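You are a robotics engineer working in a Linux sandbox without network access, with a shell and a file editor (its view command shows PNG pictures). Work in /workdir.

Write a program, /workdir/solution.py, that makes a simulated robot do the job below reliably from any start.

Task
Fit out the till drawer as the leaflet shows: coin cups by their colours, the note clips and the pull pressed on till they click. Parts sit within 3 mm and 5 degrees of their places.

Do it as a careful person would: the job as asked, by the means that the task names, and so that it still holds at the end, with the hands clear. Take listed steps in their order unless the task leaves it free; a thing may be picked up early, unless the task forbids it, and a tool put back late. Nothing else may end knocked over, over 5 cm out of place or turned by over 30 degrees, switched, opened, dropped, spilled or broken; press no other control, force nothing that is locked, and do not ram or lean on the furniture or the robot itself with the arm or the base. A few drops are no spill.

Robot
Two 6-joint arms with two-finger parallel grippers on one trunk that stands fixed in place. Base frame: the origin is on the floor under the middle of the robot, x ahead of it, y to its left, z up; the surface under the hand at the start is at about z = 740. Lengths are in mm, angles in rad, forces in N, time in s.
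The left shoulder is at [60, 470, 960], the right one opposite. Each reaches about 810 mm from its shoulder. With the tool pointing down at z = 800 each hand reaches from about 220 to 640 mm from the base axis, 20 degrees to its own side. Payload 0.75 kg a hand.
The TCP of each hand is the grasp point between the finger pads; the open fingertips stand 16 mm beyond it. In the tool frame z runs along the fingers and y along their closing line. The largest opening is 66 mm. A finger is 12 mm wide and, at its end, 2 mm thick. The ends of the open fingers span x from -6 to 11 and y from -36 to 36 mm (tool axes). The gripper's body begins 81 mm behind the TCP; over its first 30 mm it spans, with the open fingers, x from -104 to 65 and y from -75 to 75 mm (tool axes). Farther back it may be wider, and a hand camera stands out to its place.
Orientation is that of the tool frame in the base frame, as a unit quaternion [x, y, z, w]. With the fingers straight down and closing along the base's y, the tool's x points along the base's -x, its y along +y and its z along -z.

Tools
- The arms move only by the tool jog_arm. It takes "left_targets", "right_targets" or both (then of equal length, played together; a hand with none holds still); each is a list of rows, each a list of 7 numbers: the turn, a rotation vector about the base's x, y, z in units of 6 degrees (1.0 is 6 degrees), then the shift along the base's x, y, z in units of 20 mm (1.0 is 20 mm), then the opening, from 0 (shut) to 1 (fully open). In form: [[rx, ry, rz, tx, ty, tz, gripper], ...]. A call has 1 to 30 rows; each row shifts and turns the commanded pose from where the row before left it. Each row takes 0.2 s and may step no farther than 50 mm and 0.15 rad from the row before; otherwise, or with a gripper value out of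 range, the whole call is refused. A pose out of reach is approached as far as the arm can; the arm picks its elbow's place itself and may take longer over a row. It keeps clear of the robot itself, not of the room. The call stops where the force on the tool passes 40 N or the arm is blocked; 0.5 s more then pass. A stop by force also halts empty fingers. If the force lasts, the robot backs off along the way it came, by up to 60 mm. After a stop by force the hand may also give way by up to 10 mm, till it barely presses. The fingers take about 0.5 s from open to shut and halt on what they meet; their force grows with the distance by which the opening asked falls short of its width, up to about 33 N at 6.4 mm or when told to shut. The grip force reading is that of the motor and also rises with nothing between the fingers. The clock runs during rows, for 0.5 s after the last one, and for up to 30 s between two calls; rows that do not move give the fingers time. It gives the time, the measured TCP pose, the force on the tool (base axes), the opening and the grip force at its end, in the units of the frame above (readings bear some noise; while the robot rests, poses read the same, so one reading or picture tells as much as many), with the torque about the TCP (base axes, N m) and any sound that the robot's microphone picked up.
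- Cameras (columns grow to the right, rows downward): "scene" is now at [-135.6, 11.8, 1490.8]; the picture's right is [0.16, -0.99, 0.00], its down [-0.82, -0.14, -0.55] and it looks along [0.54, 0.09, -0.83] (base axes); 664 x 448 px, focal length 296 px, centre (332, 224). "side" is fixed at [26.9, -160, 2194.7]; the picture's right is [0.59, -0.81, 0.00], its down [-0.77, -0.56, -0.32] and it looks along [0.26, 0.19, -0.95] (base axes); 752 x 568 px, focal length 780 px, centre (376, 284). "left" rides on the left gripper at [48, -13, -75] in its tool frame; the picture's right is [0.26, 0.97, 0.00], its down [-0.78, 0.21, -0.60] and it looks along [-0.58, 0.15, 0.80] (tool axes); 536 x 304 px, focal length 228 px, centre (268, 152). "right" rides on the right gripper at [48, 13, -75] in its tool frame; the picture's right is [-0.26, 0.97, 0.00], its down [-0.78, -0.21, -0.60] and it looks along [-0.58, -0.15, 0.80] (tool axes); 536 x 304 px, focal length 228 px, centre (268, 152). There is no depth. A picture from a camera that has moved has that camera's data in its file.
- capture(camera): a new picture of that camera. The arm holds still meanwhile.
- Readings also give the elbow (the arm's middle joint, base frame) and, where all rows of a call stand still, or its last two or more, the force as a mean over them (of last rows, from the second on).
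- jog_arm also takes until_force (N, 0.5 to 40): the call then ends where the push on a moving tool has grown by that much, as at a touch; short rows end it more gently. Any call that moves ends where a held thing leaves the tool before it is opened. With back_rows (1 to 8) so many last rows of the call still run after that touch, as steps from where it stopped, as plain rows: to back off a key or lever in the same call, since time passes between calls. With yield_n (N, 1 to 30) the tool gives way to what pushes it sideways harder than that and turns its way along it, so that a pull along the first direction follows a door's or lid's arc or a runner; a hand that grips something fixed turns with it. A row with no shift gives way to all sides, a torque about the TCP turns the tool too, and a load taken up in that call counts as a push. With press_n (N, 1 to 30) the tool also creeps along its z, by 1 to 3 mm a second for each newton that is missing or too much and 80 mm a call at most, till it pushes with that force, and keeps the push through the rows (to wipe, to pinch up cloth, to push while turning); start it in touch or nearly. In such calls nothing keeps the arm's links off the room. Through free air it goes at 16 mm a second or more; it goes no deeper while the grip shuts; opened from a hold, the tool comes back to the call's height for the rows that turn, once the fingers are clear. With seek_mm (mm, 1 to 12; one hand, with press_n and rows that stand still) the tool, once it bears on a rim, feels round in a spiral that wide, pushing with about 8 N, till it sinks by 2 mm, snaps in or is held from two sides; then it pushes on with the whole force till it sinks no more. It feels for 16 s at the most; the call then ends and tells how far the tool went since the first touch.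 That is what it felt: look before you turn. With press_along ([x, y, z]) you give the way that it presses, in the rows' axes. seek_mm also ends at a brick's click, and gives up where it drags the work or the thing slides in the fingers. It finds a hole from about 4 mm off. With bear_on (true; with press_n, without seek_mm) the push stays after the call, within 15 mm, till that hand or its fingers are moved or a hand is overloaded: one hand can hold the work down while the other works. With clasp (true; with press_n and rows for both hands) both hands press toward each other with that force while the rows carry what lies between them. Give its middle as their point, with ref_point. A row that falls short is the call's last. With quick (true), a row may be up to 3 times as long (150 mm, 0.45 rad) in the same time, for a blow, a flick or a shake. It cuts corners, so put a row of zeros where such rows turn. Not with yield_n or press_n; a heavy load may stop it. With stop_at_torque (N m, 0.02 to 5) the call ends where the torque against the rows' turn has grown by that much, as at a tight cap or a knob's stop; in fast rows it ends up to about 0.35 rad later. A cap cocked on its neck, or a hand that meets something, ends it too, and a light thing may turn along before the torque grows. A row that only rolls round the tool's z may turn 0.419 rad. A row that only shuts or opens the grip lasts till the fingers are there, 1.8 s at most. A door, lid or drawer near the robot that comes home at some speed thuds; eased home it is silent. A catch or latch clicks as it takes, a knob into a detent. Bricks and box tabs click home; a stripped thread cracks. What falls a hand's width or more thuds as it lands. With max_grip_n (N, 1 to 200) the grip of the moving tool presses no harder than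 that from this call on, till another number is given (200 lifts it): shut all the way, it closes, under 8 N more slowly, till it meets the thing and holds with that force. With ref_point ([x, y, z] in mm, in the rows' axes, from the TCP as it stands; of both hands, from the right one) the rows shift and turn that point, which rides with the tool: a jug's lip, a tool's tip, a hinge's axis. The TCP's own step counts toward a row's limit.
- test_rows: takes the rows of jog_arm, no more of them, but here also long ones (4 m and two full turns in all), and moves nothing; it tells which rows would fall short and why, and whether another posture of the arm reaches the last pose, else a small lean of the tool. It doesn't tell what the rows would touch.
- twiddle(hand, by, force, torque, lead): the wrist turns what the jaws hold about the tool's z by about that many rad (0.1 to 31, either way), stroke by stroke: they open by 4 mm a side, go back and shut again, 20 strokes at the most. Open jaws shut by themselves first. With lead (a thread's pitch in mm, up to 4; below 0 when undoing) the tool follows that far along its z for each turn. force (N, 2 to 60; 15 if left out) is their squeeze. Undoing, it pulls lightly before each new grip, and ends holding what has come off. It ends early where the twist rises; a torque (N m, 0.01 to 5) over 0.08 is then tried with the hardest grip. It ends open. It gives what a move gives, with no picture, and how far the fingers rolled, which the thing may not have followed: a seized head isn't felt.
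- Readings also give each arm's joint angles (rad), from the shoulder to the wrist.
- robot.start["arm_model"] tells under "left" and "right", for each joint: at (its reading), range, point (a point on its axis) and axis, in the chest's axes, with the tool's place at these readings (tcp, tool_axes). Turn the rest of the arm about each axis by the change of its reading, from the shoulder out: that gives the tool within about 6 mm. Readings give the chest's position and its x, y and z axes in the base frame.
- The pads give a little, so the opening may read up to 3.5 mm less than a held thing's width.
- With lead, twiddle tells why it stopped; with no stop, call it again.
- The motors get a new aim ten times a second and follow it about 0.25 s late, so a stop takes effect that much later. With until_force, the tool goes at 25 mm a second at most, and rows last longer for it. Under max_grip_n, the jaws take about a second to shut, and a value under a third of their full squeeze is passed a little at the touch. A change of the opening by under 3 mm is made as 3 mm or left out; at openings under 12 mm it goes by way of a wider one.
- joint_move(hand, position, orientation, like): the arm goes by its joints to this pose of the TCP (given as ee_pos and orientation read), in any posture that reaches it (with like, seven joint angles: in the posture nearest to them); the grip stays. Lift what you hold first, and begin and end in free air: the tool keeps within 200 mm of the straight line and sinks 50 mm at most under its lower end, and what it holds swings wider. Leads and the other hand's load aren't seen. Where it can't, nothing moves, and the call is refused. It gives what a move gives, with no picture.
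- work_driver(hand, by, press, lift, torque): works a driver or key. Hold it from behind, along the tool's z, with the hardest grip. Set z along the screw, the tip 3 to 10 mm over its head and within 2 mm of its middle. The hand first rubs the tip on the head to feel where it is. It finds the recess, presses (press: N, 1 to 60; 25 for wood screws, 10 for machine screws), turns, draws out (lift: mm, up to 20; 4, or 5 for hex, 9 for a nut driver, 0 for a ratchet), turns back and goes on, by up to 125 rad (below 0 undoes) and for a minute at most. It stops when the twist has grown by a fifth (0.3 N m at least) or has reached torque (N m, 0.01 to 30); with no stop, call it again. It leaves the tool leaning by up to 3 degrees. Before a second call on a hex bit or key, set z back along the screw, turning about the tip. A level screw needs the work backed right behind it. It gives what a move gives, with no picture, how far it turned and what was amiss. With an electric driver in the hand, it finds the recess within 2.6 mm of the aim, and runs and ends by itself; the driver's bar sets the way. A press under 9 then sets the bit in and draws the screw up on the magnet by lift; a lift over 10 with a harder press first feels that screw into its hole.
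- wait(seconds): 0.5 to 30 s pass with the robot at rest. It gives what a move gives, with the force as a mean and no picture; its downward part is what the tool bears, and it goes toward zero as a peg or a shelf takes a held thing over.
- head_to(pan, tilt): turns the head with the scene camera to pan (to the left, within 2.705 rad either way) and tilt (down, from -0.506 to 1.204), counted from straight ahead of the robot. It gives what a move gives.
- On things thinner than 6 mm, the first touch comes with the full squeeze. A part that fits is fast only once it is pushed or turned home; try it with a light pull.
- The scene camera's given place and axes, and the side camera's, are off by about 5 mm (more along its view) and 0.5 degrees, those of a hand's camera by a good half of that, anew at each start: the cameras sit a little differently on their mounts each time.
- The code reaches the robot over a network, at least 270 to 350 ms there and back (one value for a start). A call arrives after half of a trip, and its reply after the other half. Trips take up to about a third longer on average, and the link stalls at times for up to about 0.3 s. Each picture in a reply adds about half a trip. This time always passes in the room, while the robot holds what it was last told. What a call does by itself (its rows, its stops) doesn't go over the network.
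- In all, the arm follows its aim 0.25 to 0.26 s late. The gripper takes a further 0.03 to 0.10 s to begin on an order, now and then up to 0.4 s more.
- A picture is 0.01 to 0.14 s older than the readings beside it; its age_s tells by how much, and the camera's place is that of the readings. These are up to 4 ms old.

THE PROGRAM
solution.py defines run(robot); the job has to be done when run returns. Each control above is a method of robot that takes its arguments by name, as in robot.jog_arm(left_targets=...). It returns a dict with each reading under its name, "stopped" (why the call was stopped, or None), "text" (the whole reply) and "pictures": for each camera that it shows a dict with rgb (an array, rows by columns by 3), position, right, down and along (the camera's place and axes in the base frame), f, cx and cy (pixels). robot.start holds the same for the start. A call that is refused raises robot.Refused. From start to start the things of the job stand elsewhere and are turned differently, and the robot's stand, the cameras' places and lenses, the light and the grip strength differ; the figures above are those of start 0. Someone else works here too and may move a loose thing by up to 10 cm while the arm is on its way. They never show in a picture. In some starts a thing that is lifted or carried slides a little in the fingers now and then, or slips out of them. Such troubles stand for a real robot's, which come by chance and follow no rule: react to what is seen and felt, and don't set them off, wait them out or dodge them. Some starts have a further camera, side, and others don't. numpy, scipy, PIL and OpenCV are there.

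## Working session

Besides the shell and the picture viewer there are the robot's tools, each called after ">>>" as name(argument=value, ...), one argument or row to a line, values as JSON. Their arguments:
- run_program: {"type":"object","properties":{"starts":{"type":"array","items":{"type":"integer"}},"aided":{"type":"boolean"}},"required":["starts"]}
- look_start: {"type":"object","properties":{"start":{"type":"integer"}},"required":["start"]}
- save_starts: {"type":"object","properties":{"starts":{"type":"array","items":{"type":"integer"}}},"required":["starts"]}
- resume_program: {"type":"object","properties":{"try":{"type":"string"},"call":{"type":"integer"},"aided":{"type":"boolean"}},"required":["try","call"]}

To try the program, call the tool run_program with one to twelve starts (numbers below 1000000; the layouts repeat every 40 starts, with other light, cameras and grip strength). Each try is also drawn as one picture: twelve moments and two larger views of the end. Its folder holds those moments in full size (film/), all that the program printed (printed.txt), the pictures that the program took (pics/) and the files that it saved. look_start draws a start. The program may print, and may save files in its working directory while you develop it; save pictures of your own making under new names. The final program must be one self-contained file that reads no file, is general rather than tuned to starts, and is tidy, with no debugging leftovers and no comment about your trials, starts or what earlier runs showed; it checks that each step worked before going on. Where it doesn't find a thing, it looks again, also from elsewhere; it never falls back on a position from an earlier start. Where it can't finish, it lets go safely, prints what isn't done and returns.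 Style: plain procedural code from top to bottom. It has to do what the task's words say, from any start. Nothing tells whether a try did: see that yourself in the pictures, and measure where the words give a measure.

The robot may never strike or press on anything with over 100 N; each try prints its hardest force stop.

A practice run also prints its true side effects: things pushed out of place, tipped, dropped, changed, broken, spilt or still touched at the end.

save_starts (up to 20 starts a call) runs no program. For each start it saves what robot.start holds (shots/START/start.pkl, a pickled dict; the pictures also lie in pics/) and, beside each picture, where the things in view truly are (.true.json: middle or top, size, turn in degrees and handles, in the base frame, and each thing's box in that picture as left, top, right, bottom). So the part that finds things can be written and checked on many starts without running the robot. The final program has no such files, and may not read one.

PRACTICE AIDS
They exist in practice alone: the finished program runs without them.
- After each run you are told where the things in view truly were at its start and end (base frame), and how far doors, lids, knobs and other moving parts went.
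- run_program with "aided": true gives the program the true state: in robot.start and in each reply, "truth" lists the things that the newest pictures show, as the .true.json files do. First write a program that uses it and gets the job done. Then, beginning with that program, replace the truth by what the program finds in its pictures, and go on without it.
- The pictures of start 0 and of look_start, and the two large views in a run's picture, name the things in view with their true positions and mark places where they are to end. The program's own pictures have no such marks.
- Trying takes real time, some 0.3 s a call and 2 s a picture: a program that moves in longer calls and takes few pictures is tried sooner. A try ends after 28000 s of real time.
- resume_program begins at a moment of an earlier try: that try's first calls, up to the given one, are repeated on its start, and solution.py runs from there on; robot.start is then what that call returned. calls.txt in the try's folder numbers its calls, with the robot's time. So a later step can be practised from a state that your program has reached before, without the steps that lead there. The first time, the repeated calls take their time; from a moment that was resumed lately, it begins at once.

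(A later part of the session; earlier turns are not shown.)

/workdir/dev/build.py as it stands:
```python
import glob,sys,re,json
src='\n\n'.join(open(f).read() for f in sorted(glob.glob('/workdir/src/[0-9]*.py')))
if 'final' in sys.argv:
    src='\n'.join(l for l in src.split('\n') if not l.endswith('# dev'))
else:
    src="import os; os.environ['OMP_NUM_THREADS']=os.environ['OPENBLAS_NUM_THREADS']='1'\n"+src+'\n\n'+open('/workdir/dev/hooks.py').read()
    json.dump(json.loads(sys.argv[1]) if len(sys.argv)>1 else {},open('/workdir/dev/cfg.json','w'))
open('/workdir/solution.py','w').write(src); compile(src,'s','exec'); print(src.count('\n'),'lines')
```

```bash
cd /workdir; cat src/15_seat.py src/16_job.py
```

```text
# ---------------------------------------------------------------- seating a part

def way_in(place):
    return pose(world.box)[:3, :3] @ unit(place.way + place.slant)


def aim_doubt(part, place):
    """How unsure the part's place is against the box; along the way in, that counts less."""
    return corner_doubt(part, relation(part, world.box)[1], (np.eye(3) - .45 * np.outer(place.way, place.way)) @ place.M[:3, :3])


def misfit(part, place):
    """The frame, in the box's axes at the place, by which the part is off it."""
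    frames = inv(shift(*place.M[:3, 3])) @ inv(pose(world.box)) @ pose(part) @ part.kind.alike
    frames[:, :3, :3] = frames[:, :3, :3] @ place.M[:3, :3].T
    return frames[np.trace(frames, 0, 1, 2).argmax()]


def miss(part, place):
    """How far the part's corners are from where they belong, in the box's axes."""
    corners = part.shape.corners.reshape(-1, 3) @ place.M[:3, :3].T
    return apply(misfit(part, place), corners) - corners


def height(part, place):
    """How far the part's proudest corner still has to go."""
    return -(miss(part, place) @ place.way).min()


def astray(part, place):
    """How far the part's worst corner is out of line with its way in."""
    off = miss(part, place) - place.beyond
    return np.abs((off - (off @ place.way).mean() * place.slant) * (1 - np.abs(place.way))).max()


def watch(arm):
    """Looks at the held part with its own hand's camera, and with the other hand's if that has come to watch."""
    see_box(arm.camera, arm.held)
    if not other(arm).parked and other(arm).opening:
        look(other(arm).camera, arm.held)


def measure(arm, place, afresh):
    """Looks from more places, till it is well known how the held part lies over the box."""
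    part, way = arm.held, way_in(place)
    watch(arm)
    for n in range(3):
        dev_note('doubt', aim_doubt(part, place))  # dev
        if aim_doubt(part, place) < .65 and part.seen and world.box.seen and (n or not afresh):
            break
        arm.sweep = [way * (place.kind.entry + 12), way * -30]
        try:
            inspect(part, world.box)
        finally:
            arm.sweep = ()


def tool_for(part, place, short):
    """The tool frame that puts the held part that far short of its place."""
    frames = pose(world.box) @ shift(*place.beyond - short * (place.way + place.slant)) @ place.M @ part.kind.alike
    return frames[np.einsum('nij,ij->n', frames[:, :3, :3], pose(part)[:3, :3]).argmax()] @ inv(part.M)


def line_up(arm, place):
    """Brings the held part in line with its place, just short of it."""
    for n in range(7):
        settle(arm, tool_for(arm.held, place, place.kind.entry + 3), way_in(place), max(1 / (n + 1), .3))
        watch(arm) if n < 2 else see_box(arm.camera)
        dev_note('aim', miss(arm.held, place).min(0), miss(arm.held, place).max(0))  # dev
        if astray(arm.held, place) < .7 + .2 * n:
            break
    dev_truth('before')  # dev


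def is_guided(arm, place):
    """Whether the held part has gone so far in that its place guides it."""
    part = arm.held
    loosen(part, spread_of((1, 0, 1), (0, 2, 0)), arm.M @ shift(*PAD))
    loosen(world.box, spread_of((1, 1 + 3 * place.way[Y], 0), (0, 0, .3)), pose(world.box))
    dev_note('pressed', height(part, place), DEV.last[arm.name + '_wrist_force'])  # dev
    watch(arm)
    dev_note('height', miss(part, place).min(0), miss(part, place).max(0))  # dev
    dev_truth('pressed')  # dev
    return height(part, place) < place.kind.guided or clicked(place)


def clicked(place):
    return place.kind.snaps and world.clicks > place.clicks


def weave_in(arm, place):
    """Goes a little way in, slowly and weaving from side to side, so that each end of the part finds its way."""
    part, entry, steps = arm.held, place.kind.entry, np.arange(56)
    frames = between(tool_for(part, place, entry + 2), tool_for(part, place, entry - 6), len(steps))
    sideways = pose(world.box)[:3, :3].T[place.way == 0]
    frames[:, :3, 3] += 1.2 * np.minimum(1, steps[::-1, None] / 6) * np.sin(np.outer(steps, [1.05, .65])) @ sideways
    jog(arm, backward(arm.side, frames), 0)
    slide(arm, tool_for(part, place, entry - 9), 2.5, learning=0)


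def insert(arm, place):
    """Takes the lined-up part in. One that is caught at its entry would turn in the fingers, and so is not pressed."""
    kind, straight, place.clicks = place.kind, pose(world.box)[:3, :3] @ place.way, world.clicks
    weave_in(arm, place)
    if kind.guided > kind.entry - 9 and not is_guided(arm, place):
        return False
    if not kind.push:
        return True
    press(arm, way_in(place), min(kind.push, 12), kind.entry)
    guided = is_guided(arm, place)
    if not guided:
        press(arm, straight, min(kind.push, 12), 60, seek_mm=3)
        guided = is_guided(arm, place)
    if guided and kind.snaps and not clicked(place):
        press(arm, straight, kind.push, 10)
    press(arm, straight, 1, 0)
    return guided


def expect_in(place, part, proud):
    """Takes the part to be in the place, and to stand out of it by up to that much."""
    place.part = part
    home = pose(world.box) @ shift(*place.M[:3, 3]) @ inv(misfit(part, place)) @ shift(*-place.M[:3, 3]) @ inv(pose(world.box)) @ pose(part)
    put(part, world.box, shift(*-proud / 2 * way_in(place)) @ home, *seated_spread(place, max(proud / 2, 1)))


def leave_in(arm, place):
    """Lets go of the part in its place, and looks at it from above."""
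    part = arm.held
    let_go(arm, 5)
    expect_in(place, part, max(height(part, place), 0) if part.kind.push else 3)
    lift(arm, 12)
    lift(arm, HOVER - 12)
    set_fingers(arm, 66)
    see_box(arm.camera, part)


def seat(arm, place, turn):
    """Brings the held part over its place and tries till it goes in."""
    part, entry = arm.held, place.kind.entry
    park(other(arm))
    travel(arm, shift(z=max(HOVER + (entry + 14) * place.way[Z], 15)) @ goal_of(place, entry + 14) @ turn @ inv(part.M))
    check_held(arm)
    for attempt in range(6):
        slide(arm, tool_for(part, place, entry + 12), 8)
        measure(arm, place, attempt)
        line_up(arm, place)
        if insert(arm, place):
            return leave_in(arm, place)
        slide(arm, shift(*-way_in(place) * (entry + 12 + (miss(part, place) @ place.way).max())) @ arm.M, 8)
        part.leads = np.minimum(part.leads, 2)
    raise Trouble('the %s does not go in' % part.name)


def poke(place):
    """Presses with shut fingertips where the part stands proudest."""
    part, choices = place.part, []
    leans = [spin(Z, turn) @ spin(X, a) @ spin(Y, np.pi + b) @ shift(*-TIP)
             for turn in (0, np.pi) for a in (-.3, 0, .3) for b in (-.4, -.2, 0, .2, .4)]
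    M = shift(*place.M[:3, 3]) @ misfit(part, place) @ place.M @ shift(*-place.M[:3, :3].T @ place.M[:3, 3])
    for point, yaw in part.kind.pokes:
        frames = shift(*apply(M, np.array(point))) @ spin(Z, yaw + twist_of(place.M)[5]) @ leans
        for arm in world.arms:
            costs = stance_cost(arm, shift(z=5) @ pose(world.box) @ frames, 0, bodies_on_table()) - apply(M, np.array(point))[Z]
            choices.append((costs.min() + arm.parked, arm, frames[costs.argmin()]))
    cost, arm, frame = min(choices, key=lambda choice: choice[0])
    if cost == np.inf:
        raise Trouble('the %s cannot be pressed' % part.name)
    park(other(arm))
    travel(arm, shift(z=40) @ pose(world.box) @ frame)
    see_box(arm.camera)
    set_fingers(arm, 0)
    slide(arm, shift(z=6) @ pose(world.box) @ frame)
    settle(arm, shift(z=4) @ pose(world.box) @ frame, -np.eye(3)[Z], 1)
    press(arm, -np.eye(3)[Z], max(part.kind.push, 6) + 2, height(part, place) + 20)
    press(arm, -np.eye(3)[Z], 1, 0)
    lift(arm)
    set_fingers(arm, 66)
    expect_in(place, part, max(height(part, place), 0))
    see_box(arm.camera, part)


def pinch(place):
    """Squeezes the pull against the front."""
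    grasps = np.array([shift(x, FRONT_SLOT - 12, FLOOR + 26) @ spin(Y, np.pi + lean) @ spin(Z, turn) @ shift(*-PAD)
                       for x in (-13, 13) for lean in (-.5, -.25, 0, .25, .5) for turn in (0, np.pi)])
    costs = np.array([stance_cost(arm, pose(world.box) @ grasps, 50, bodies_on_table()) for arm in world.arms])
    if costs.min() == np.inf:
        raise Trouble('the pull cannot be pressed')
    side, index = np.unravel_index((costs + rng.random(costs.shape)).argmin(), costs.shape)
    arm = world.arms[side]
    park(other(arm))
    grip_box(arm, grasps[index], 37)
    send(standing(arm, 4))
    release_box([arm])
    expect_in(place, place.part, 0)
    see_box(arm.camera, place.part)


def finish(place):
    """Checks the part in its place and presses it home where it is not. False if it has to come out again."""
    part = place.part
    for n in range(4):
        if not clicked(place) and (not part.seen or height(part, place) > 1.8 + 2 * part.kind.snaps):
            loosen(part, *seated_spread(place, 2))
            if not any([inspect(part), inspect(part)]):
                lose(part)
                break
        dev_note('RESULT', part.name, part.seen, clicked(place), miss(part, place).min(0), miss(part, place).max(0))  # dev
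        dev_truth('after')  # dev
        if clicked(place) or not part.kind.snaps and height(part, place) < 1.8 + .4 * n:
            return True
        if n == 3 or np.ptp(miss(part, place) @ place.way) > 20:
            put(part, None, pose(part), spread_of(1.5, 1))
            break
        pinch(place) if place.way[Y] else poke(place)
    place.part = None
    return False
# ---------------------------------------------------------------- the job

def set_up(robot):
    vars(world).update(robot=robot, clicks=0, begun=False, overhang=0, unsought=False, last_trouble=None)
    world.upper_arm = solid([block(-30, 85, -35, 35, -20, 330)], 'black', 14)
    world.forearm = solid([block(-30, 30, -35, 35, -30, 320)], 'black', 10)
    world.arms = [add_arm('left', 1, robot.start), add_arm('right', -1, robot.start)]
    world.box_room = solid([block(-175, 175, -170, 140, 0, 60)], 'birch', 40)
    add_node('platform', None, np.eye(4), spread_of(0, 0), solid([block(-300, PLATFORM, -650, 650, 700, 835)], 'black', 40))
    world.kinds = make_kinds()
    world.places = list_places()
    world.box, *world.fixtures = (add_thing(world.kinds[name]) for name in ('box', 'leaflet', 'rack', 'rail'))
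    world.parts = [add_thing(place.kind) for place in world.places]
    for name in {part.name for part in world.parts}:
        study(world.kinds[name])
    for arm in world.arms:
        joint_move(arm, parking(arm))
        arm.parked = True
    robot.head_to(pan=.05, tilt=.93)
    world.scene = add_node('scene', None, np.eye(4), spread_of((5, 5, 8), .5))
    world.scene.M = camera_frame(snap(world.scene))


def survey():
    """Finds the things, and learns the errors of joints and cameras from looks at the box."""
    outline_table(world.scene)
    detect(world.scene, [world.box, *world.fixtures])
    detect(world.scene, [part for part in world.parts if part.kind.plain])
    if world.box.M is None:
        raise Trouble('the box was not found')
    for arm in world.arms:
        look(arm.camera)
        for distance in (280, 240, 200, 180, 180, 180):
            go_and_see(pose(world.box)[:3, 3] + [*rng.normal(size=2) * 30, 25], [world.box], [arm], distance, distance / 5)
            look(arm.camera, world.box)
        dev_note('offsets', arm.name, arm.offset / DEG, np.sqrt(np.diag(world.cov)[arm.slot]) / DEG)  # dev
    for fixture in world.fixtures[1:]:
        if known(fixture):
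            camera = go_and_see(pose(fixture)[:3, 3], distance=240, margin=55)
            review(camera)
            detect(camera, world.parts)
    search(world.fixtures + world.parts)
    world.begun, world.overhang = True, 60
    dev_survey()  # dev
    return True


def recover():
    """Gets the hands up and away from whatever they were at."""
    for arm in world.arms:
        if arm.M[Z, Z] < -.4 and arm.M[Z, 3] < TABLE + 100:
            if not arm.held and arm.opening < arm.width:
                set_fingers(arm, arm.width + 10)
            lift(arm, TABLE + 125 - arm.M[Z, 3])


def try_to(step, *details):
    """Takes a step and gives its outcome. Where there is trouble, it says so and gets the hands clear."""
    for action in (lambda: step(*details), recover, recover):
        try:
            return action()
        except Trouble as trouble:
            dev_note('TROUBLE', trouble)  # dev
            if str(trouble) != world.last_trouble:
                print('Trouble:', trouble)
            world.last_trouble = str(trouble)


def fetch(place, whim):
    """Takes up a loose part that suits the place, once the box is in reach and clear of strays. Gives the arm that holds it, or None."""
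    strays = [part for part in loose_parts() if in_box(apply(pose(part), part.shape.skin)).any()]
    parts = strays or [part for part in loose_parts() if part.kind is place.kind]
    if not parts:
        world.unsought = True
        raise Trouble('no %s is to be found' % place.kind.name)
    for part in parts:
        if part.misses > 1:
            part.misses = 0
            return nudge(part)
        if part.kind is not place.kind:
            return move_aside(part, [(world.box_room, pose(world.box))])
    if not strays and reach_costs(pose(world.box)[None], place, 0)[0] > 5 and not place.box_tried:
        place.box_tried = bring_box(world.places[place.number:])
        return None
    part, arm, index, extra = best_pick(parts, onward_costs(place), whim)
    if not take(part, arm, index, extra):
        return None
    if np.abs(miss(part, place)).max() < 10:
        slide(arm, shift(*-12 * way_in(place)) @ arm.M, 6)
    lift(arm)
    return arm


def advance(place, whim):
    """Does the next thing that brings a part nearer to the place. True once the part is home."""
    find_lost()
    if place.part is None:
        arm = next((arm for arm in world.arms if arm.held), None) or fetch(place, whim)
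        if arm is None:
            return False
        part = arm.held
        if part.kind is not place.kind:
            return put_away(arm)
        costs = placing_costs(arm, place, inv(part.M)[None] @ shift(z=-1), part.width + 1)[:, 0]
        costs += np.inf if part.kind.grasps.costs[grasp_of(part)] >= 2 else 0
        dev_note('direct', costs)  # dev
        if change_grip(arm, place, costs.min() - 2):
            return False
        if costs.min() == np.inf:
            return put_away(arm)
        seat(arm, place, place.kind.alike[costs.argmin()])
    return finish(place)


def rest_arms():
    if known(world.box):
        empty_hands()
    for arm in world.arms:
        park(arm)
    return True


def do_job():
    if not any(try_to(survey) for _ in range(3)):
        return
    any(try_to(bring_box, world.places) for _ in range(3))
    for place in world.places:
        place.done = any(try_to(advance, place, attempt // 5) for attempt in range(30))
        if not place.done:
            return


def run(robot):
    set_up(robot)
    do_job()
    any(try_to(rest_arms) for _ in range(3))
    left_over = [place.kind.name for place in world.places if not place.done]
    print('Not done: ' + ', '.join(left_over) if left_over else 'The till drawer is fitted out.')
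```

```bash
cd /workdir; nproc; free -g; python3 dev/build.py '{"steps":[0,1,5,18],"limit":400}'; cat src/13_handle.py src/12_plan.py
```

```text
2
               total        used        free      shared  buff/cache   available
Mem:               3           0           3           0           0           3
Swap:              0           0           0
2330 lines
# ---------------------------------------------------------------- taking, passing and setting down

def grasp_of(part):
    """The index of the listed grasp that is nearest to the way in which the part is held."""
    probes = np.array([PAD, PAD + [20, 0, 0], PAD - [0, 0, 30]])
    return norm(apply(part.kind.grasps.frames, probes) - apply(inv(part.M), probes), axis=2).sum(1).argmin()


def close_on(arm, part, index):
    """Shuts the fingers on the part. The pads centre it and turn it square to themselves."""
    grasp, width = part.kind.grasps.frames[index], part.kind.grasps.widths[index]
    set_fingers(arm, 0, max_grip_n=part.kind.force)
    dev_note('closed', arm.name, part.name, width, arm.width)  # dev
    if not width - 5.5 < arm.width < width + 2.5:
        set_fingers(arm, width + 14)
        raise Trouble('the fingers did not close on the %s as they should' % part.name)
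    M = inv(arm.M) @ pose(part)
    across, pinch = (M @ grasp)[:3, Y], apply(M @ grasp, PAD)
    square = frame_of(np.r_[0, 0, 0, np.cross(across, [0, 1, 0])])
    M = shift(*pinch * [1, 0, 1]) @ square @ shift(*-pinch) @ M
    if part.parent is not None and part.parent.side:
        part.parent.held = None
    put(part, arm, arm.M @ M, spread_of((1, .15, 1), (.25, 1.5, .15)), arm.M @ shift(*PAD))
    arm.held, part.width = part, min(arm.width, width - .7)


def let_go(arm, extra=10):
    """Opens the fingers; the part stays where it is."""
    part, arm.held = arm.held, None
    put(part, None, pose(part), spread_of((1.5, 1.5, 1), (1, 1, 1.5)))
    set_fingers(arm, part.width + 1 + extra)


def take(part, arm, index, extra):
    """Comes down on a part that rests, and grips it."""
    grasp, width = part.kind.grasps.frames[index], part.kind.grasps.widths[index]
    park(other(arm))
    arm.opening, expected = 66., pose(part)
    travel(arm, shift(z=HOVER) @ expected @ grasp)
    loosen(part, part.kind.leeway / 16)
    seen = look(arm.camera, part)
    if not seen or certainty(part) < 3:
        if not inspect(part):
            lose(part)
            raise Trouble('the %s is not where it was' % part.name)
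        part.leads = part.leads + 1
        return False
    if np.abs(apply(pose(part), part.shape.corners) - apply(expected, part.shape.corners)).max() > 12:
        return False
    arm.opening, across = min(width + extra, 66), (pose(part) @ grasp)[:3, Y]
    up = unit([0, 0, 1] - across[Z] * across)
    slide(arm, shift(*30 * up) @ pose(part) @ grasp, 15)
    if look(arm.camera, part) is False:
        lift(arm, 40)
        return False
    part.misses += 1
    slide(arm, shift(*14 * up) @ pose(part) @ grasp, 10)
    if norm(gap(arm.M, shift(*14 * up) @ pose(part) @ grasp)[:3]) > 2:
        settle(arm, shift(*14 * up) @ pose(part) @ grasp, -up, 1)
    slide(arm, pose(part) @ grasp, 5)
    try:
        if norm(gap(arm.M, pose(part) @ grasp)[:3]) > 4:
            raise Trouble('the fingers met something on the way to the %s' % part.name)
        close_on(arm, part, index)
    except Trouble:
        lift(arm)
        loosen(part, *leeway(part))
        raise
    part.misses = 0
    return True


def check_held(arm):
    """Looks how the part lies in the fingers."""
    part = arm.held
    loosen(part, spread_of((1.5, 0, 1.5), (0, 1.5, 0)), arm.M @ shift(*PAD))
    return look(arm.camera, part)


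def pass_on(giver, index, M):
    """The other hand takes the part by the given grasp, with the giver's tool at frame M."""
    taker, part = other(giver), giver.held
    grasp, width = part.kind.grasps.frames[index], part.kind.grasps.widths[index]
    park(taker)
    travel(giver, M)
    check_held(giver)
    taker.opening = min(width + 20, 66)
    travel(taker, pose(part) @ grasp @ shift(z=-55))
    look(taker.camera, part)
    slide(taker, pose(part) @ grasp @ shift(z=-25))
    look(taker.camera, part)
    slide(taker, pose(part) @ grasp @ shift(z=-7), 8)
    slide(taker, pose(part) @ grasp, 5)
    given = part.width
    try:
        close_on(taker, part, index)
    except Trouble:
        slide(taker, taker.M @ shift(z=-55))
        raise
    set_fingers(giver, given + 16)
    slide(giver, giver.M @ shift(z=-55))
    park(giver)


def set_down(arm, M):
    """Sets the held part down so that it rests at frame M."""
    part = arm.held
    park(other(arm))
    box_was = pose(world.box)
    travel(arm, shift(z=HOVER) @ M @ inv(part.M))
    check_held(arm)
    if in_box(M[:3, 3]):
        M = pose(world.box) @ inv(box_was) @ M
    slide(arm, shift(z=8) @ M @ inv(part.M))
    slide(arm, shift(z=-1.5) @ M @ inv(part.M), 4, learning=0)
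    let_go(arm)
    lift(arm)


def put_away(arm):
    """Sets the held part down in any way in which it can rest."""
    part = arm.held
    for k in np.argsort(part.kind.rest_costs[:, grasp_of(part)]):
        M = free_spot(part, part.kind.rests[k], [(arm, inv(part.M), part.width)], [(world.box_room, pose(world.box))])
        if M is not None:
            return set_down(arm, M)
    raise Trouble('no free spot for the %s' % part.name)


def empty_hands():
    for arm in world.arms:
        if arm.held:
            put_away(arm)


def nudge(part):
    """Pushes a part that cannot be taken toward more room and nearer to an arm."""
    count, choices = 8000, []
    skin, others = apply(pose(part), part.shape.skin), bodies_on_table(part)
    middle, turns, touches = skin.mean(0), rng.uniform(-np.pi, np.pi, (3, count)), rng.choice(skin, count)
    ways = spin(Z, turns[0])[:, :3, X]
    starts = spin(Z, turns[1]) @ spin(Y, np.pi - rng.uniform(0, 1.1, count)) @ spin(Z, turns[2]) @ shift(*-TIP)
    starts[:, :3, 3] += touches - 12 * ways - [0, 0, 5]
    ends = starts.copy()
    ends[:, :3, 3] += 50 * ways
    room = room_around(rng.choice(skin, 60) + 38 * ways[:, None] + [0, 0, 3], others, 12, -np.inf).min(1)
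    losses = norm(middle + 38 * ways - [400, np.copysign(330, middle[Y]), TABLE], axis=1) / 5 + np.where(room > 0, -room / 2, np.inf)
    losses += np.abs(np.cross(touches - middle, ways)[:, Z]) / 6 + touches[:, Z] / 4
    for arm in world.arms:
        best = cheapest(strain(arm, starts) + strain(arm, ends) + losses, 400)
        costs = stance_cost(arm, starts[best], 0, bodies_on_table()) + stance_cost(arm, ends[best], 0, others) + losses[best]
        choices += [(costs[k], arm, best[k]) for k in cheapest(costs, 1)]
    if not choices:
        raise Trouble('the %s can be neither taken nor pushed' % part.name)
    _, arm, k = min(choices, key=lambda choice: choice[0])
    dev_note('MARK', 'NUDGE')  # dev
    park(other(arm))
    arm.opening = 0
    travel(arm, shift(z=HOVER) @ starts[k])
    slide(arm, shift(z=10) @ starts[k])
    lose(part)
    slide(arm, starts[k], 5, learning=0)
    slide(arm, ends[k], 5, learning=0)
    lift(arm)


def change_grip(arm, place, limit):
    """Passes the held part on or sets it down, if that leads home at a cost under the limit.
    Each kind of change that is tried costs more from then on, so that no way is tried for ever."""
    part, kind, grasps, side = arm.held, place.kind, place.kind.grasps, int(arm is world.arms[1])
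    for _ in range(8):
        taking = onward_costs(place) + grasps.costs
        passing = np.where(kind.apart[grasp_of(part)], place.passing[side] + taking[1 - side], np.inf)
        setting = place.setting[side, :, :, None] + (kind.rest_costs + kind.rest_costs[:, [grasp_of(part)]])[:, None] + taking
        dev_note('change', passing.min(), setting.min())  # dev
        if min(passing.min(), setting.min()) >= limit:
            break
        if passing.min() < setting.min():
            for index in cheapest(passing, 10):
                place.passing[side] += .5
                M = meeting(arm, grasps.frames[index], grasps.widths[index])
                if M is not None:
                    pass_on(arm, index, M)
                    return True
        else:
            rest, taker, _ = np.unravel_index(setting.argmin(), setting.shape)
            for index in cheapest(setting[rest, taker], 5):
                place.setting[side, rest, taker] += 2
                M = free_spot(part, kind.rests[rest], [(arm, inv(part.M), part.width), (world.arms[taker], grasps.frames[index], grasps.widths[index])])
                if M is not None:
                    set_down(arm, M)
                    return True
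    return False
# ---------------------------------------------------------------- planning a part's way into the box

# Balls that fill the hand, as (x, y, z, radius, share of the opening).
BALLS = np.array([(x, s * y, z, r, s / 2) for s in (-1, 1) for x, y, z, r in [(2.6, 2, 10, 7), (2, 6, -4, 12), (0, 11, -24, 19), (0, 15, -52, 28)]]
                 + [(0, y, -96, 36, 0) for y in (-50, 0, 50)] + [(45, 0, -84, 28, 0), (-75, 0, -112, 42, 0), (0, 0, -160, 55, 0)])


def study(kind):
    """Works out which two grasps leave room for each other, and which ones the table allows in each way of resting."""
    grasps = kind.grasps
    centres = apply(grasps.frames, BALLS[:, :3] + (grasps.widths + 14)[:, None, None] * BALLS[:, 4:] * [0, 1, 0]).astype('f4')
    kind.apart = np.ones((len(centres), len(centres)), bool)
    for a, b in np.ndindex(len(BALLS), len(BALLS)):
        kind.apart &= cdist(centres[:, a], centres[:, b], 'sqeuclidean') > (BALLS[a, 3] + BALLS[b, 3] + 4) ** 2
    frames = [shift(z=TABLE) @ rest @ grasps.frames for rest in kind.rests]
    kind.rest_costs = np.array([np.where((hand_room(world.arms[0], M, grasps.widths + 12, []) > 1.5) & (M[:, Z, Z] < -.45),
                                         4 * (1 + M[:, Z, Z]), np.inf) for M in frames])


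def goal_of(place, short=0):
    """The frame in which the part is home, or that far short of it."""
    return pose(world.box) @ shift(*-short * place.way) @ place.M


def placing_costs(arm, place, frames, widths, *but):
    """For each way round that the part may go in, and each grasp."""
    goal, bodies = goal_of(place, 2.5 * place.way[Y]), bodies_on_table(*but)
    return np.array([stance_cost(arm, goal @ turn @ frames, widths + 4, bodies) for turn in place.kind.alike])


def onward_costs(place):
    """For each arm and grasp: the cost of getting the part home from there, with changes of grip where they help."""
    kind, grasps = place.kind, place.kind.grasps
    firm = grasps.costs < 2
    costs = np.full((2, len(firm)), np.inf)
    costs[:, firm] = [placing_costs(arm, place, grasps.frames[firm], grasps.widths[firm]).min(0) for arm in world.arms]
    for _ in range(3):
        taking = costs + grasps.costs
        passed = np.where(kind.apart, taking[::-1, None], np.inf).min(2) + place.passing[:, None]
        lifted = (kind.rest_costs[:, None] + taking).min(2) + place.setting
        costs = np.minimum(costs, np.minimum(passed, (kind.rest_costs + lifted.min(2, keepdims=True)).min(1)))
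    return costs


def best_pick(parts, onward, whim=0):
    """The part, arm, grasp and opening to begin with."""
    choices = []
    for part in parts:
        grasps, bodies = part.kind.grasps, bodies_on_table(part)
        for arm, ahead in zip(world.arms, onward):
            able = np.flatnonzero(ahead < np.inf)
            for extra, fee in [(13, 0), (5, 2)] if len(able) else []:
                costs = stance_cost(arm, pose(part) @ grasps.frames[able], np.minimum(grasps.widths[able] + extra, 66), bodies)
                rise = apply(pose(part) @ grasps.frames[able], PAD[None])[:, 0, Z] - pose(part)[Z, 3]
                costs += (grasps.costs + ahead)[able] + fee + whim * rng.random(len(able)) - rise / 3 * (part.shape.radius > 100)
                choices.append((costs.min(), part, arm, able[costs.argmin()], extra))
    cost, *choice = min(choices, key=lambda choice: choice[0], default=[np.inf])
    dev_note('pick cost', cost, [c.name for c in choice[:2]], choice[2:])  # dev
    if cost == np.inf:
        parts[0].misses += 2 * bool(choices)
        raise Trouble('no way to take a %s and get it to its place' % parts[0].name)
    return choice


def meeting(giver, grasp, width):
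    """A tool frame for the giver at which the other hand can come and take the part by the grasp; or None."""
    taker, count = other(giver), 6000
    frames = np.tile(np.eye(4), (count, 1, 1))
    frames[:, :3, :3] = Rotation.from_quat(rng.normal(size=(count, 4))).as_matrix()
    frames[:, :3, 3] = rng.uniform([260, -130, 860], [480, 130, 1030], (count, 3))
    takes, back = frames @ giver.held.M @ grasp, shift(z=-55)
    costs = sum(strain(arm, M) + strain(arm, M @ back) for arm, M in [(giver, frames), (taker, takes)]) + frames[:, Z, 3] / 100
    found, taker.opening, was = None, min(width + 20, 66), taker.opening
    for k in cheapest(costs, 12):
        imagine(taker, parking(taker))
        if arm_room(giver, backward(giver.side, frames[k:k + 1]), 30)[0] > 25:
            imagine(giver, frames[k])
            rooms = arm_room(taker, backward(taker.side, np.array([takes[k] @ back, takes[k]])), 30)
            if rooms[0] > 8 and rooms[1] > 1.5:
                found = frames[k]
                break
    taker.opening = was
    for arm in world.arms:
        imagine(arm)
    return found


def free_spot(part, rest, holds, keep_off=()):
    """A frame at which the part can rest in the given way, with room for each hold (arm, grasp, width); or None."""
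    frames = standing_at(rng.uniform([190, -650, -np.pi], [720, 650, np.pi], (5000, 3))) @ rest
    costs = sum(strain(arm, frames @ grasp) for arm, grasp, _ in holds) + norm(frames[:, :3, 3] - pose(part)[:3, 3], axis=1) / 150
    costs[over_table(frames[:, :3, 3]) < part.shape.radius + 15] = np.inf
    best, bodies = cheapest(costs, 1200), bodies_on_table(part) + list(keep_off)
    room = room_around(apply(shift(z=13) @ frames[best], part.shape.skin[::3]), bodies, 25, -np.inf).min(1, initial=25)
    room[room_around(apply(shift(z=4) @ frames[best], part.shape.skin[::3]), bodies, 4, -np.inf).min(1, initial=4) < 3.5] = 0
    costs[best] += np.where(room > 8, (25 - room) / 3, np.inf)
    best = best[cheapest(costs[best], 50)]
    costs = costs[best] + sum(stance_cost(arm, frames[best] @ grasp, width + 13, bodies) for arm, grasp, width in holds)
    return frames[best[costs.argmin()]] if costs.min(initial=np.inf) < np.inf else None
```

>>> run_program(
  starts=[82,83,84,85,90,95,96,80],
  aided=true,
)

```text
start 82: the program ran to its end; ended at 779 s after 417 calls; force stops 0; side effects: none; picture: runs/024_start82/film.png
truly, at the start (base frame, mm): till drawer box middle [483.0, -128.0, 767.0], turned 167.0 degrees; long divider middle [403.0, -370.0, 757.0], turned -5.0 degrees; long divider middle [400.0, -407.0, 757.0], turned -5.0 degrees; short divider middle [397.0, -445.0, 757.0], turned -5.0 degrees; short divider middle [394.0, -483.0, 757.0], turned -5.0 degrees; short divider middle [391.0, -521.0, 757.0], turned -5.0 degrees; oak front middle [407.0, -327.0, 767.0], turned 175.0 degrees; coin cup middle [385.0, 243.0, 760.0], turned -85.0 degrees; coin cup middle [356.0, 325.0, 760.0], turned -4.0 degrees; coin cup middle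 [423.0, 53.0, 760.0], turned 62.0 degrees; coin cup middle [320.0, 165.0, 760.0], turned -104.0 degrees; coin cup middle [436.0, 377.0, 760.0], turned -80.0 degrees; coin cup middle [292.0, 301.0, 760.0], turned 32.0 degrees; coin cup middle [323.0, 95.0, 760.0], turned -76.0 degrees; coin cup middle [474.0, 207.0, 760.0], turned -159.0 degrees; brass pull middle [283.0, -28.0, 748.0], turned -83.0 degrees
truly, at the end (base frame, mm): till drawer box middle [416.0, -111.0, 767.0], turned -169.0 degrees; long divider middle [411.0, -86.0, 761.0], turned 11.0 degrees; long divider middle [401.0, -31.0, 761.0], turned -169.0 degrees; short divider middle [397.0, -445.0, 757.0], turned -5.0 degrees; short divider middle [394.0, -483.0, 757.0], turned -5.0 degrees; short divider middle [391.0, -521.0, 757.0], turned -5.0 degrees; oak front middle [397.0, -8.0, 771.0], turned -169.0 degrees; coin cup middle [385.0, 243.0, 760.0], turned -85.0 degrees; coin cup middle [356.0, 325.0, 760.0], turned -4.0 degrees; coin cup middle [457.0, 299.0, 760.0], turned 157.0 degrees; coin cup middle [320.0, 165.0, 760.0], turned -104.0 degrees; coin cup middle [436.0, 377.0, 760.0], turned -80.0 degrees; coin cup middle [292.0, 301.0, 760.0], turned 32.0 degrees; coin cup middle [301.0, 93.0, 760.0], turned -85.0 degrees; coin cup middle [474.0, 207.0, 760.0], turned -159.0 degrees; brass pull middle [397.0, 13.0, 753.0], turned -170.0 degrees
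SURVEY t=92 b 5 d 6 d 7 d? 7 d 8 d? 9 f 7 c 3 c? 2 c 4 c 4 c 2 c? 2 c 4 c 3 p 5 unknown: []
0:236 1:298 5:370 18!!:771

start 83: the program ran to its end; ended at 537 s after 267 calls; force stops 0; side effects: none; picture: runs/024_start83/film.png
truly, at the start (base frame, mm): till drawer box middle [554.0, 1.0, 767.0], turned -96.0 degrees; long divider middle [448.0, -268.0, 757.0], turned 0.0 degrees; long divider middle [448.0, -306.0, 757.0], turned 0.0 degrees; short divider middle [447.0, -344.0, 757.0], turned 0.0 degrees; short divider middle [447.0, -382.0, 757.0], turned 0.0 degrees; short divider middle [447.0, -420.0, 757.0], turned 0.0 degrees; oak front middle [448.0, -225.0, 767.0], turned 180.0 degrees; coin cup middle [397.0, 355.0, 760.0], turned -71.0 degrees; coin cup middle [391.0, 446.0, 760.0], turned 164.0 degrees; coin cup middle [440.0, 203.0, 760.0], turned -94.0 degrees; coin cup middle [310.0, 312.0, 760.0], turned -79.0 degrees; coin cup middle [398.0, 516.0, 760.0], turned -101.0 degrees; coin cup middle [316.0, 421.0, 760.0], turned -135.0 degrees; coin cup middle [308.0, 136.0, 760.0], turned -145.0 degrees; coin cup middle [389.0, 283.0, 760.0], turned -118.0 degrees; brass pull middle [303.0, -11.0, 748.0], turned -84.0 degrees
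truly, at the end (base frame, mm): till drawer box middle [461.0, 1.0, 767.0], turned -94.0 degrees; long divider middle [436.0, 3.0, 761.0], turned 86.0 degrees; long divider middle [380.0, 7.0, 761.0], turned 86.0 degrees; short divider middle [447.0, -344.0, 757.0], turned 0.0 degrees; short divider middle [447.0, -382.0, 757.0], turned 0.0 degrees; short divider middle [447.0, -420.0, 757.0], turned 0.0 degrees; oak front middle [356.0, 8.0, 771.0], turned -94.0 degrees; coin cup middle [397.0, 355.0, 760.0], turned -71.0 degrees; coin cup middle [391.0, 446.0, 760.0], turned 164.0 degrees; coin cup middle [440.0, 203.0, 760.0], turned -94.0 degrees; coin cup middle [310.0, 312.0, 760.0], turned -79.0 degrees; coin cup middle [398.0, 516.0, 760.0], turned -101.0 degrees; coin cup middle [316.0, 421.0, 760.0], turned -135.0 degrees; coin cup middle [308.0, 136.0, 760.0], turned -145.0 degrees; coin cup middle [389.0, 283.0, 760.0], turned -118.0 degrees; brass pull middle [343.0, 9.0, 771.0], turned -94.0 degrees
SURVEY t=113 b 7 d 5 d 4 d? 4 d 3 d 3 f 5 c 8 c? 8 c 7 c 8 c 10 c? 6 c 14 c 8 p 6 unknown: []
0:226 1:375 5:454 18:532

start 84: the program ran to its end; ended at 582 s after 287 calls; force stops 0; side effects: none; picture: runs/024_start84/film.png
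truly, at the start (base frame, mm): till drawer box middle [547.0, -42.0, 767.0], turned -92.0 degrees; long divider middle [513.0, -280.0, 757.0], turned -2.0 degrees; long divider middle [512.0, -318.0, 757.0], turned -2.0 degrees; short divider middle [510.0, -356.0, 757.0], turned -2.0 degrees; short divider middle [509.0, -394.0, 757.0], turned -2.0 degrees; short divider middle [508.0, -432.0, 757.0], turned -2.0 degrees; oak front middle [515.0, -237.0, 767.0], turned 178.0 degrees; coin cup middle [529.0, 330.0, 760.0], turned -1.0 degrees; coin cup middle [434.0, 523.0, 760.0], turned 153.0 degrees; coin cup middle [466.0, 194.0, 760.0], turned -179.0 degrees; coin cup middle [397.0, 278.0, 760.0], turned -18.0 degrees; coin cup middle [619.0, 493.0, 760.0], turned 9.0 degrees; coin cup middle [454.0, 441.0, 760.0], turned -34.0 degrees; coin cup middle [405.0, 164.0, 760.0], turned -97.0 degrees; coin cup middle [470.0, 265.0, 760.0], turned -104.0 degrees; brass pull middle [383.0, 45.0, 748.0], turned -91.0 degrees
truly, at the end (base frame, mm): till drawer box middle [548.0, -43.0, 767.0], turned -92.0 degrees; long divider middle [523.0, -42.0, 761.0], turned 88.0 degrees; long divider middle [467.0, -40.0, 761.0], turned 88.0 degrees; short divider middle [510.0, -356.0, 757.0], turned -2.0 degrees; short divider middle [509.0, -394.0, 757.0], turned -2.0 degrees; short divider middle [508.0, -432.0, 757.0], turned -2.0 degrees; oak front middle [443.0, -38.0, 771.0], turned -92.0 degrees; coin cup middle [529.0, 330.0, 760.0], turned -1.0 degrees; coin cup middle [434.0, 523.0, 760.0], turned 153.0 degrees; coin cup middle [466.0, 194.0, 760.0], turned -179.0 degrees; coin cup middle [397.0, 278.0, 760.0], turned -18.0 degrees; coin cup middle [619.0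, 493.0, 760.0], turned 9.0 degrees; coin cup middle [454.0, 441.0, 760.0], turned -34.0 degrees; coin cup middle [405.0, 164.0, 760.0], turned -97.0 degrees; coin cup middle [470.0, 265.0, 760.0], turned -104.0 degrees; brass pull middle [421.0, -35.0, 750.0], turned -95.0 degrees
SURVEY t=111 b 3 d 5 d 5 d 5 d? 5 d 5 f? 4 c 4 c 4 c 2 c 2 c 5 c 4 c 1 c 2 p 2 unknown: []
0:232 1:346 5:434 18!!:576

start 85: the program ran to its end; ended at 779 s after 380 calls; force stops 0; side effects: none; picture: runs/024_start85/film.png
truly, at the start (base frame, mm): till drawer box middle [568.0, -48.0, 767.0], turned -87.0 degrees; long divider middle [518.0, -294.0, 757.0], turned 2.0 degrees; long divider middle [519.0, -332.0, 757.0], turned 2.0 degrees; short divider middle [521.0, -370.0, 757.0], turned 2.0 degrees; short divider middle [522.0, -408.0, 757.0], turned 2.0 degrees; short divider middle [524.0, -446.0, 757.0], turned 2.0 degrees; oak front middle [516.0, -251.0, 767.0], turned -178.0 degrees; coin cup middle [438.0, 345.0, 760.0], turned -108.0 degrees; coin cup middle [338.0, 367.0, 760.0], turned -64.0 degrees; coin cup middle [514.0, 148.0, 760.0], turned -85.0 degrees; coin cup middle [344.0, 235.0, 760.0], turned -120.0 degrees; coin cup middle [413.0, 423.0, 760.0], turned -54.0 degrees; coin cup middle [356.0, 297.0, 760.0], turned -96.0 degrees; coin cup middle [387.0, 140.0, 760.0], turned -69.0 degrees; coin cup middle [424.0, 230.0, 760.0], turned -106.0 degrees; brass pull middle [391.0, 29.0, 748.0], turned -94.0 degrees
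truly, at the end (base frame, mm): till drawer box middle [459.0, -56.0, 767.0], turned -87.0 degrees; long divider middle [378.0, -61.0, 761.0], turned 93.0 degrees; long divider middle [434.0, -58.0, 761.0], turned 93.0 degrees; short divider middle [521.0, -370.0, 757.0], turned 2.0 degrees; short divider middle [522.0, -408.0, 757.0], turned 2.0 degrees; short divider middle [524.0, -446.0, 757.0], turned 2.0 degrees; oak front middle [355.0, -62.0, 771.0], turned -87.0 degrees; coin cup middle [438.0, 345.0, 760.0], turned -108.0 degrees; coin cup middle [338.0, 367.0, 760.0], turned -64.0 degrees; coin cup middle [514.0, 148.0, 760.0], turned -85.0 degrees; coin cup middle [344.0, 235.0, 760.0], turned -120.0 degrees; coin cup middle [413.0, 423.0, 760.0], turned -54.0 degrees; coin cup middle [356.0, 297.0, 760.0], turned -96.0 degrees; coin cup middle [387.0, 140.0, 760.0], turned -69.0 degrees; coin cup middle [424.0, 230.0, 760.0], turned -106.0 degrees; brass pull middle [328.0, -141.0, 750.0], turned -63.0 degrees
SURVEY t=96 b 7 d 5 d 5 d? 5 d? 5 d? 5 f 6 c 8 c? 6 c 9 c 7 c 8 c 8 c 8 c 19 p 8 unknown: []
0:231 1:300 5:369 18!!:773

start 90: the program ran to its end; ended at 546 s after 262 calls; force stops 0; side effects: none; picture: runs/024_start90/film.png
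truly, at the start (base frame, mm): till drawer box middle [481.0, -107.0, 767.0], turned -16.0 degrees; long divider middle [390.0, -330.0, 757.0], turned -5.0 degrees; long divider middle [386.0, -368.0, 757.0], turned -5.0 degrees; short divider middle [383.0, -406.0, 757.0], turned -5.0 degrees; short divider middle [395.0, -445.0, 757.0], turned -5.0 degrees; short divider middle [376.0, -481.0, 757.0], turned -5.0 degrees; oak front middle [394.0, -287.0, 767.0], turned 175.0 degrees; coin cup middle [392.0, 320.0, 760.0], turned -120.0 degrees; coin cup middle [320.0, 463.0, 760.0], turned 90.0 degrees; coin cup middle [454.0, 95.0, 760.0], turned 17.0 degrees; coin cup middle [383.0, 112.0, 760.0], turned -122.0 degrees; coin cup middle [396.0, 425.0, 760.0], turned 75.0 degrees; coin cup middle [308.0, 223.0, 760.0], turned -64.0 degrees; coin cup middle [282.0, 132.0, 760.0], turned -134.0 degrees; coin cup middle [424.0, 208.0, 760.0], turned -112.0 degrees; brass pull middle [274.0, 30.0, 748.0], turned -76.0 degrees
truly, at the end (base frame, mm): till drawer box middle [438.0, -87.0, 767.0], turned -22.0 degrees; long divider middle [429.0, -110.0, 761.0], turned -22.0 degrees; long divider middle [408.0, -162.0, 761.0], turned -22.0 degrees; short divider middle [383.0, -406.0, 757.0], turned -5.0 degrees; short divider middle [395.0, -445.0, 757.0], turned -5.0 degrees; short divider middle [376.0, -481.0, 757.0], turned -5.0 degrees; oak front middle [399.0, -184.0, 771.0], turned -22.0 degrees; coin cup middle [392.0, 320.0, 760.0], turned -120.0 degrees; coin cup middle [320.0, 463.0, 760.0], turned 90.0 degrees; coin cup middle [454.0, 95.0, 760.0], turned 17.0 degrees; coin cup middle [383.0, 112.0, 760.0], turned -122.0 degrees; coin cup middle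 [396.0, 425.0, 760.0], turned 75.0 degrees; coin cup middle [308.0, 223.0, 760.0], turned -64.0 degrees; coin cup middle [282.0, 132.0, 760.0], turned -134.0 degrees; coin cup middle [424.0, 208.0, 760.0], turned -112.0 degrees; brass pull middle [431.0, -224.0, 755.0], turned -13.0 degrees
SURVEY t=116 b 1 d 2 d 2 d? 3 d? 2 d? 3 f? 2 c 1 c 1 c 2 c 1 c 1 c 2 c 1 c 1 p 2 unknown: []
0:242 1:331 5:409 18!!:531

start 95: the program ran to its end; ended at 773 s after 401 calls; force stops 0; side effects: none; picture: runs/024_start95/film.png
truly, at the start (base frame, mm): till drawer box middle [536.0, 59.0, 767.0], turned 93.0 degrees; long divider middle [502.0, -206.0, 757.0], turned 6.0 degrees; long divider middle [506.0, -244.0, 757.0], turned 6.0 degrees; short divider middle [510.0, -282.0, 757.0], turned 6.0 degrees; short divider middle [514.0, -319.0, 757.0], turned 6.0 degrees; short divider middle [518.0, -357.0, 757.0], turned 6.0 degrees; oak front middle [504.0, -163.0, 767.0], turned -174.0 degrees; coin cup middle [382.0, 397.0, 760.0], turned -125.0 degrees; coin cup middle [426.0, 562.0, 760.0], turned 179.0 degrees; coin cup middle [424.0, 272.0, 760.0], turned -92.0 degrees; coin cup middle [311.0, 319.0, 760.0], turned -81.0 degrees; coin cup middle [336.0, 486.0, 760.0], turned 141.0 degrees; coin cup middle [289.0, 403.0, 760.0], turned 48.0 degrees; coin cup middle [353.0, 175.0, 760.0], turned -114.0 degrees; coin cup middle [398.0, 337.0, 760.0], turned -80.0 degrees; brass pull middle [319.0, 34.0, 748.0], turned -80.0 degrees
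truly, at the end (base frame, mm): till drawer box middle [402.0, 87.0, 767.0], turned 96.0 degrees; long divider middle [482.0, 96.0, 761.0], turned -84.0 degrees; long divider middle [427.0, 89.0, 761.0], turned 96.0 degrees; short divider middle [510.0, -282.0, 757.0], turned 6.0 degrees; short divider middle [514.0, -319.0, 757.0], turned 6.0 degrees; short divider middle [518.0, -357.0, 757.0], turned 6.0 degrees; oak front middle [506.0, 98.0, 771.0], turned 96.0 degrees; coin cup middle [382.0, 397.0, 760.0], turned -125.0 degrees; coin cup middle [426.0, 562.0, 760.0], turned 179.0 degrees; coin cup middle [437.0, 459.0, 760.0], turned -3.0 degrees; coin cup middle [311.0, 319.0, 760.0], turned -81.0 degrees; coin cup middle [336.0, 486.0, 760.0], turned 141.0 degrees; coin cup middle [289.0, 403.0, 760.0], turned 48.0 degrees; coin cup middle [274.0, 543.0, 760.0], turned 75.0 degrees; coin cup middle [398.0, 337.0, 760.0], turned -80.0 degrees; brass pull middle [519.0, 99.0, 771.0], turned 96.0 degrees
SURVEY t=104 b 12 d 12 d 12 d? 12 d 12 d? 12 f? 11 c 11 c 11 c 11 c 10 c 10 c 10 c 11 c 10 p 10 unknown: []
0:370 1:468 5:590 18:768

start 96: the program ran to its end; ended at 1003 s after 492 calls; force stops 0; side effects: none; picture: runs/024_start96/film.png
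truly, at the start (base frame, mm): till drawer box middle [483.0, -106.0, 767.0], turned -6.0 degrees; long divider middle [393.0, -364.0, 757.0], turned -6.0 degrees; long divider middle [387.0, -402.0, 757.0], turned -6.0 degrees; short divider middle [385.0, -440.0, 757.0], turned -6.0 degrees; short divider middle [381.0, -478.0, 757.0], turned -6.0 degrees; short divider middle [376.0, -515.0, 757.0], turned -6.0 degrees; oak front middle [396.0, -265.0, 763.0], turned 178.0 degrees; coin cup middle [450.0, 267.0, 760.0], turned -99.0 degrees; coin cup middle [462.0, 351.0, 760.0], turned 80.0 degrees; coin cup middle [437.0, 64.0, 760.0], turned -95.0 degrees; coin cup middle [307.0, 173.0, 760.0], turned -115.0 degrees; coin cup middle [368.0, 392.0, 760.0], turned 162.0 degrees; coin cup middle [342.0, 245.0, 760.0], turned -103.0 degrees; coin cup middle [309.0, 108.0, 760.0], turned 79.0 degrees; coin cup middle [519.0, 53.0, 760.0], turned 80.0 degrees; brass pull middle [288.0, -61.0, 748.0], turned -81.0 degrees
truly, at the end (base frame, mm): till drawer box middle [422.0, -10.0, 767.0], turned -19.0 degrees; long divider middle [413.0, -34.0, 761.0], turned -19.0 degrees; long divider middle [395.0, -87.0, 761.0], turned 161.0 degrees; short divider middle [386.0, -440.0, 757.0], turned -6.0 degrees; short divider middle [381.0, -478.0, 757.0], turned -6.0 degrees; short divider middle [376.0, -515.0, 757.0], turned -6.0 degrees; oak front middle [387.0, -109.0, 771.0], turned -19.0 degrees; coin cup middle [450.0, 267.0, 760.0], turned -99.0 degrees; coin cup middle [462.0, 351.0, 760.0], turned 80.0 degrees; coin cup middle [435.0, 176.0, 760.0], turned 4.0 degrees; coin cup middle [307.0, 173.0, 760.0], turned -115.0 degrees; coin cup middle [368.0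, 392.0, 760.0], turned 162.0 degrees; coin cup middle [342.0, 245.0, 760.0], turned -103.0 degrees; coin cup middle [284.0, 303.0, 760.0], turned 151.0 degrees; coin cup middle [532.0, 293.0, 760.0], turned 155.0 degrees; brass pull middle [380.0, -234.0, 755.0], turned 155.0 degrees
SURVEY t=93 b 2 d 2 d 2 d? 2 d? 2 d 3 f? 2 c 3 c 3 c 3 c 3 c? 2 c? 3 c 3 c 2 p 2 unknown: []
0:351 1:506 5:596 18!!:999

start 80: the program ran to its end; ended at 899 s after 497 calls; force stops 3, the hardest at 63 N; side effects: none; picture: runs/024_start80/film.png
truly, at the start (base frame, mm): till drawer box middle [541.0, -10.0, 767.0], turned -89.0 degrees; long divider middle [445.0, -248.0, 757.0], turned -5.0 degrees; long divider middle [441.0, -286.0, 757.0], turned -5.0 degrees; short divider middle [438.0, -324.0, 757.0], turned -5.0 degrees; short divider middle [434.0, -362.0, 757.0], turned -5.0 degrees; short divider middle [430.0, -400.0, 757.0], turned -5.0 degrees; oak front middle [449.0, -205.0, 767.0], turned 175.0 degrees; coin cup middle [412.0, 365.0, 760.0], turned -59.0 degrees; coin cup middle [412.0, 497.0, 760.0], turned 122.0 degrees; coin cup middle [333.0, 151.0, 760.0], turned -86.0 degrees; coin cup middle [351.0, 301.0, 760.0], turned -64.0 degrees; coin cup middle [493.0, 420.0, 760.0], turned -150.0 degrees; coin cup middle [331.0, 374.0, 760.0], turned 58.0 degrees; coin cup middle [360.0, 232.0, 760.0], turned -104.0 degrees; coin cup middle [452.0, 216.0, 760.0], turned -107.0 degrees; brass pull middle [346.0, 53.0, 748.0], turned -91.0 degrees
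truly, at the end (base frame, mm): till drawer box middle [427.0, 18.0, 767.0], turned -87.0 degrees; long divider middle [346.0, 14.0, 761.0], turned 93.0 degrees; long divider middle [402.0, 17.0, 761.0], turned 93.0 degrees; short divider middle [438.0, -324.0, 757.0], turned -5.0 degrees; short divider middle [434.0, -362.0, 757.0], turned -5.0 degrees; short divider middle [430.0, -400.0, 757.0], turned -5.0 degrees; oak front middle [322.0, 13.0, 771.0], turned -87.0 degrees; coin cup middle [412.0, 365.0, 760.0], turned -59.0 degrees; coin cup middle [414.0, 532.0, 760.0], turned 65.0 degrees; coin cup middle [442.0, 292.0, 760.0], turned 18.0 degrees; coin cup middle [351.0, 301.0, 760.0], turned -64.0 degrees; coin cup middle [493.0, 420.0, 760.0], turned -150.0 degrees; coin cup middle [331.0, 374.0, 760.0], turned 58.0 degrees; coin cup middle [360.0, 232.0, 760.0], turned -104.0 degrees; coin cup middle [452.0, 216.0, 760.0], turned -107.0 degrees; brass pull middle [309.0, 12.0, 771.0], turned -87.0 degrees
SURVEY t=141 b 3 d 4 d 4 d? 4 d? 5 d? 6 f? 3 c 2 c 2 c 2 c 2 c 3 c? 2 c 2 c 2 p 2 unknown: []
0:290 1:431 5:524 18:893
```

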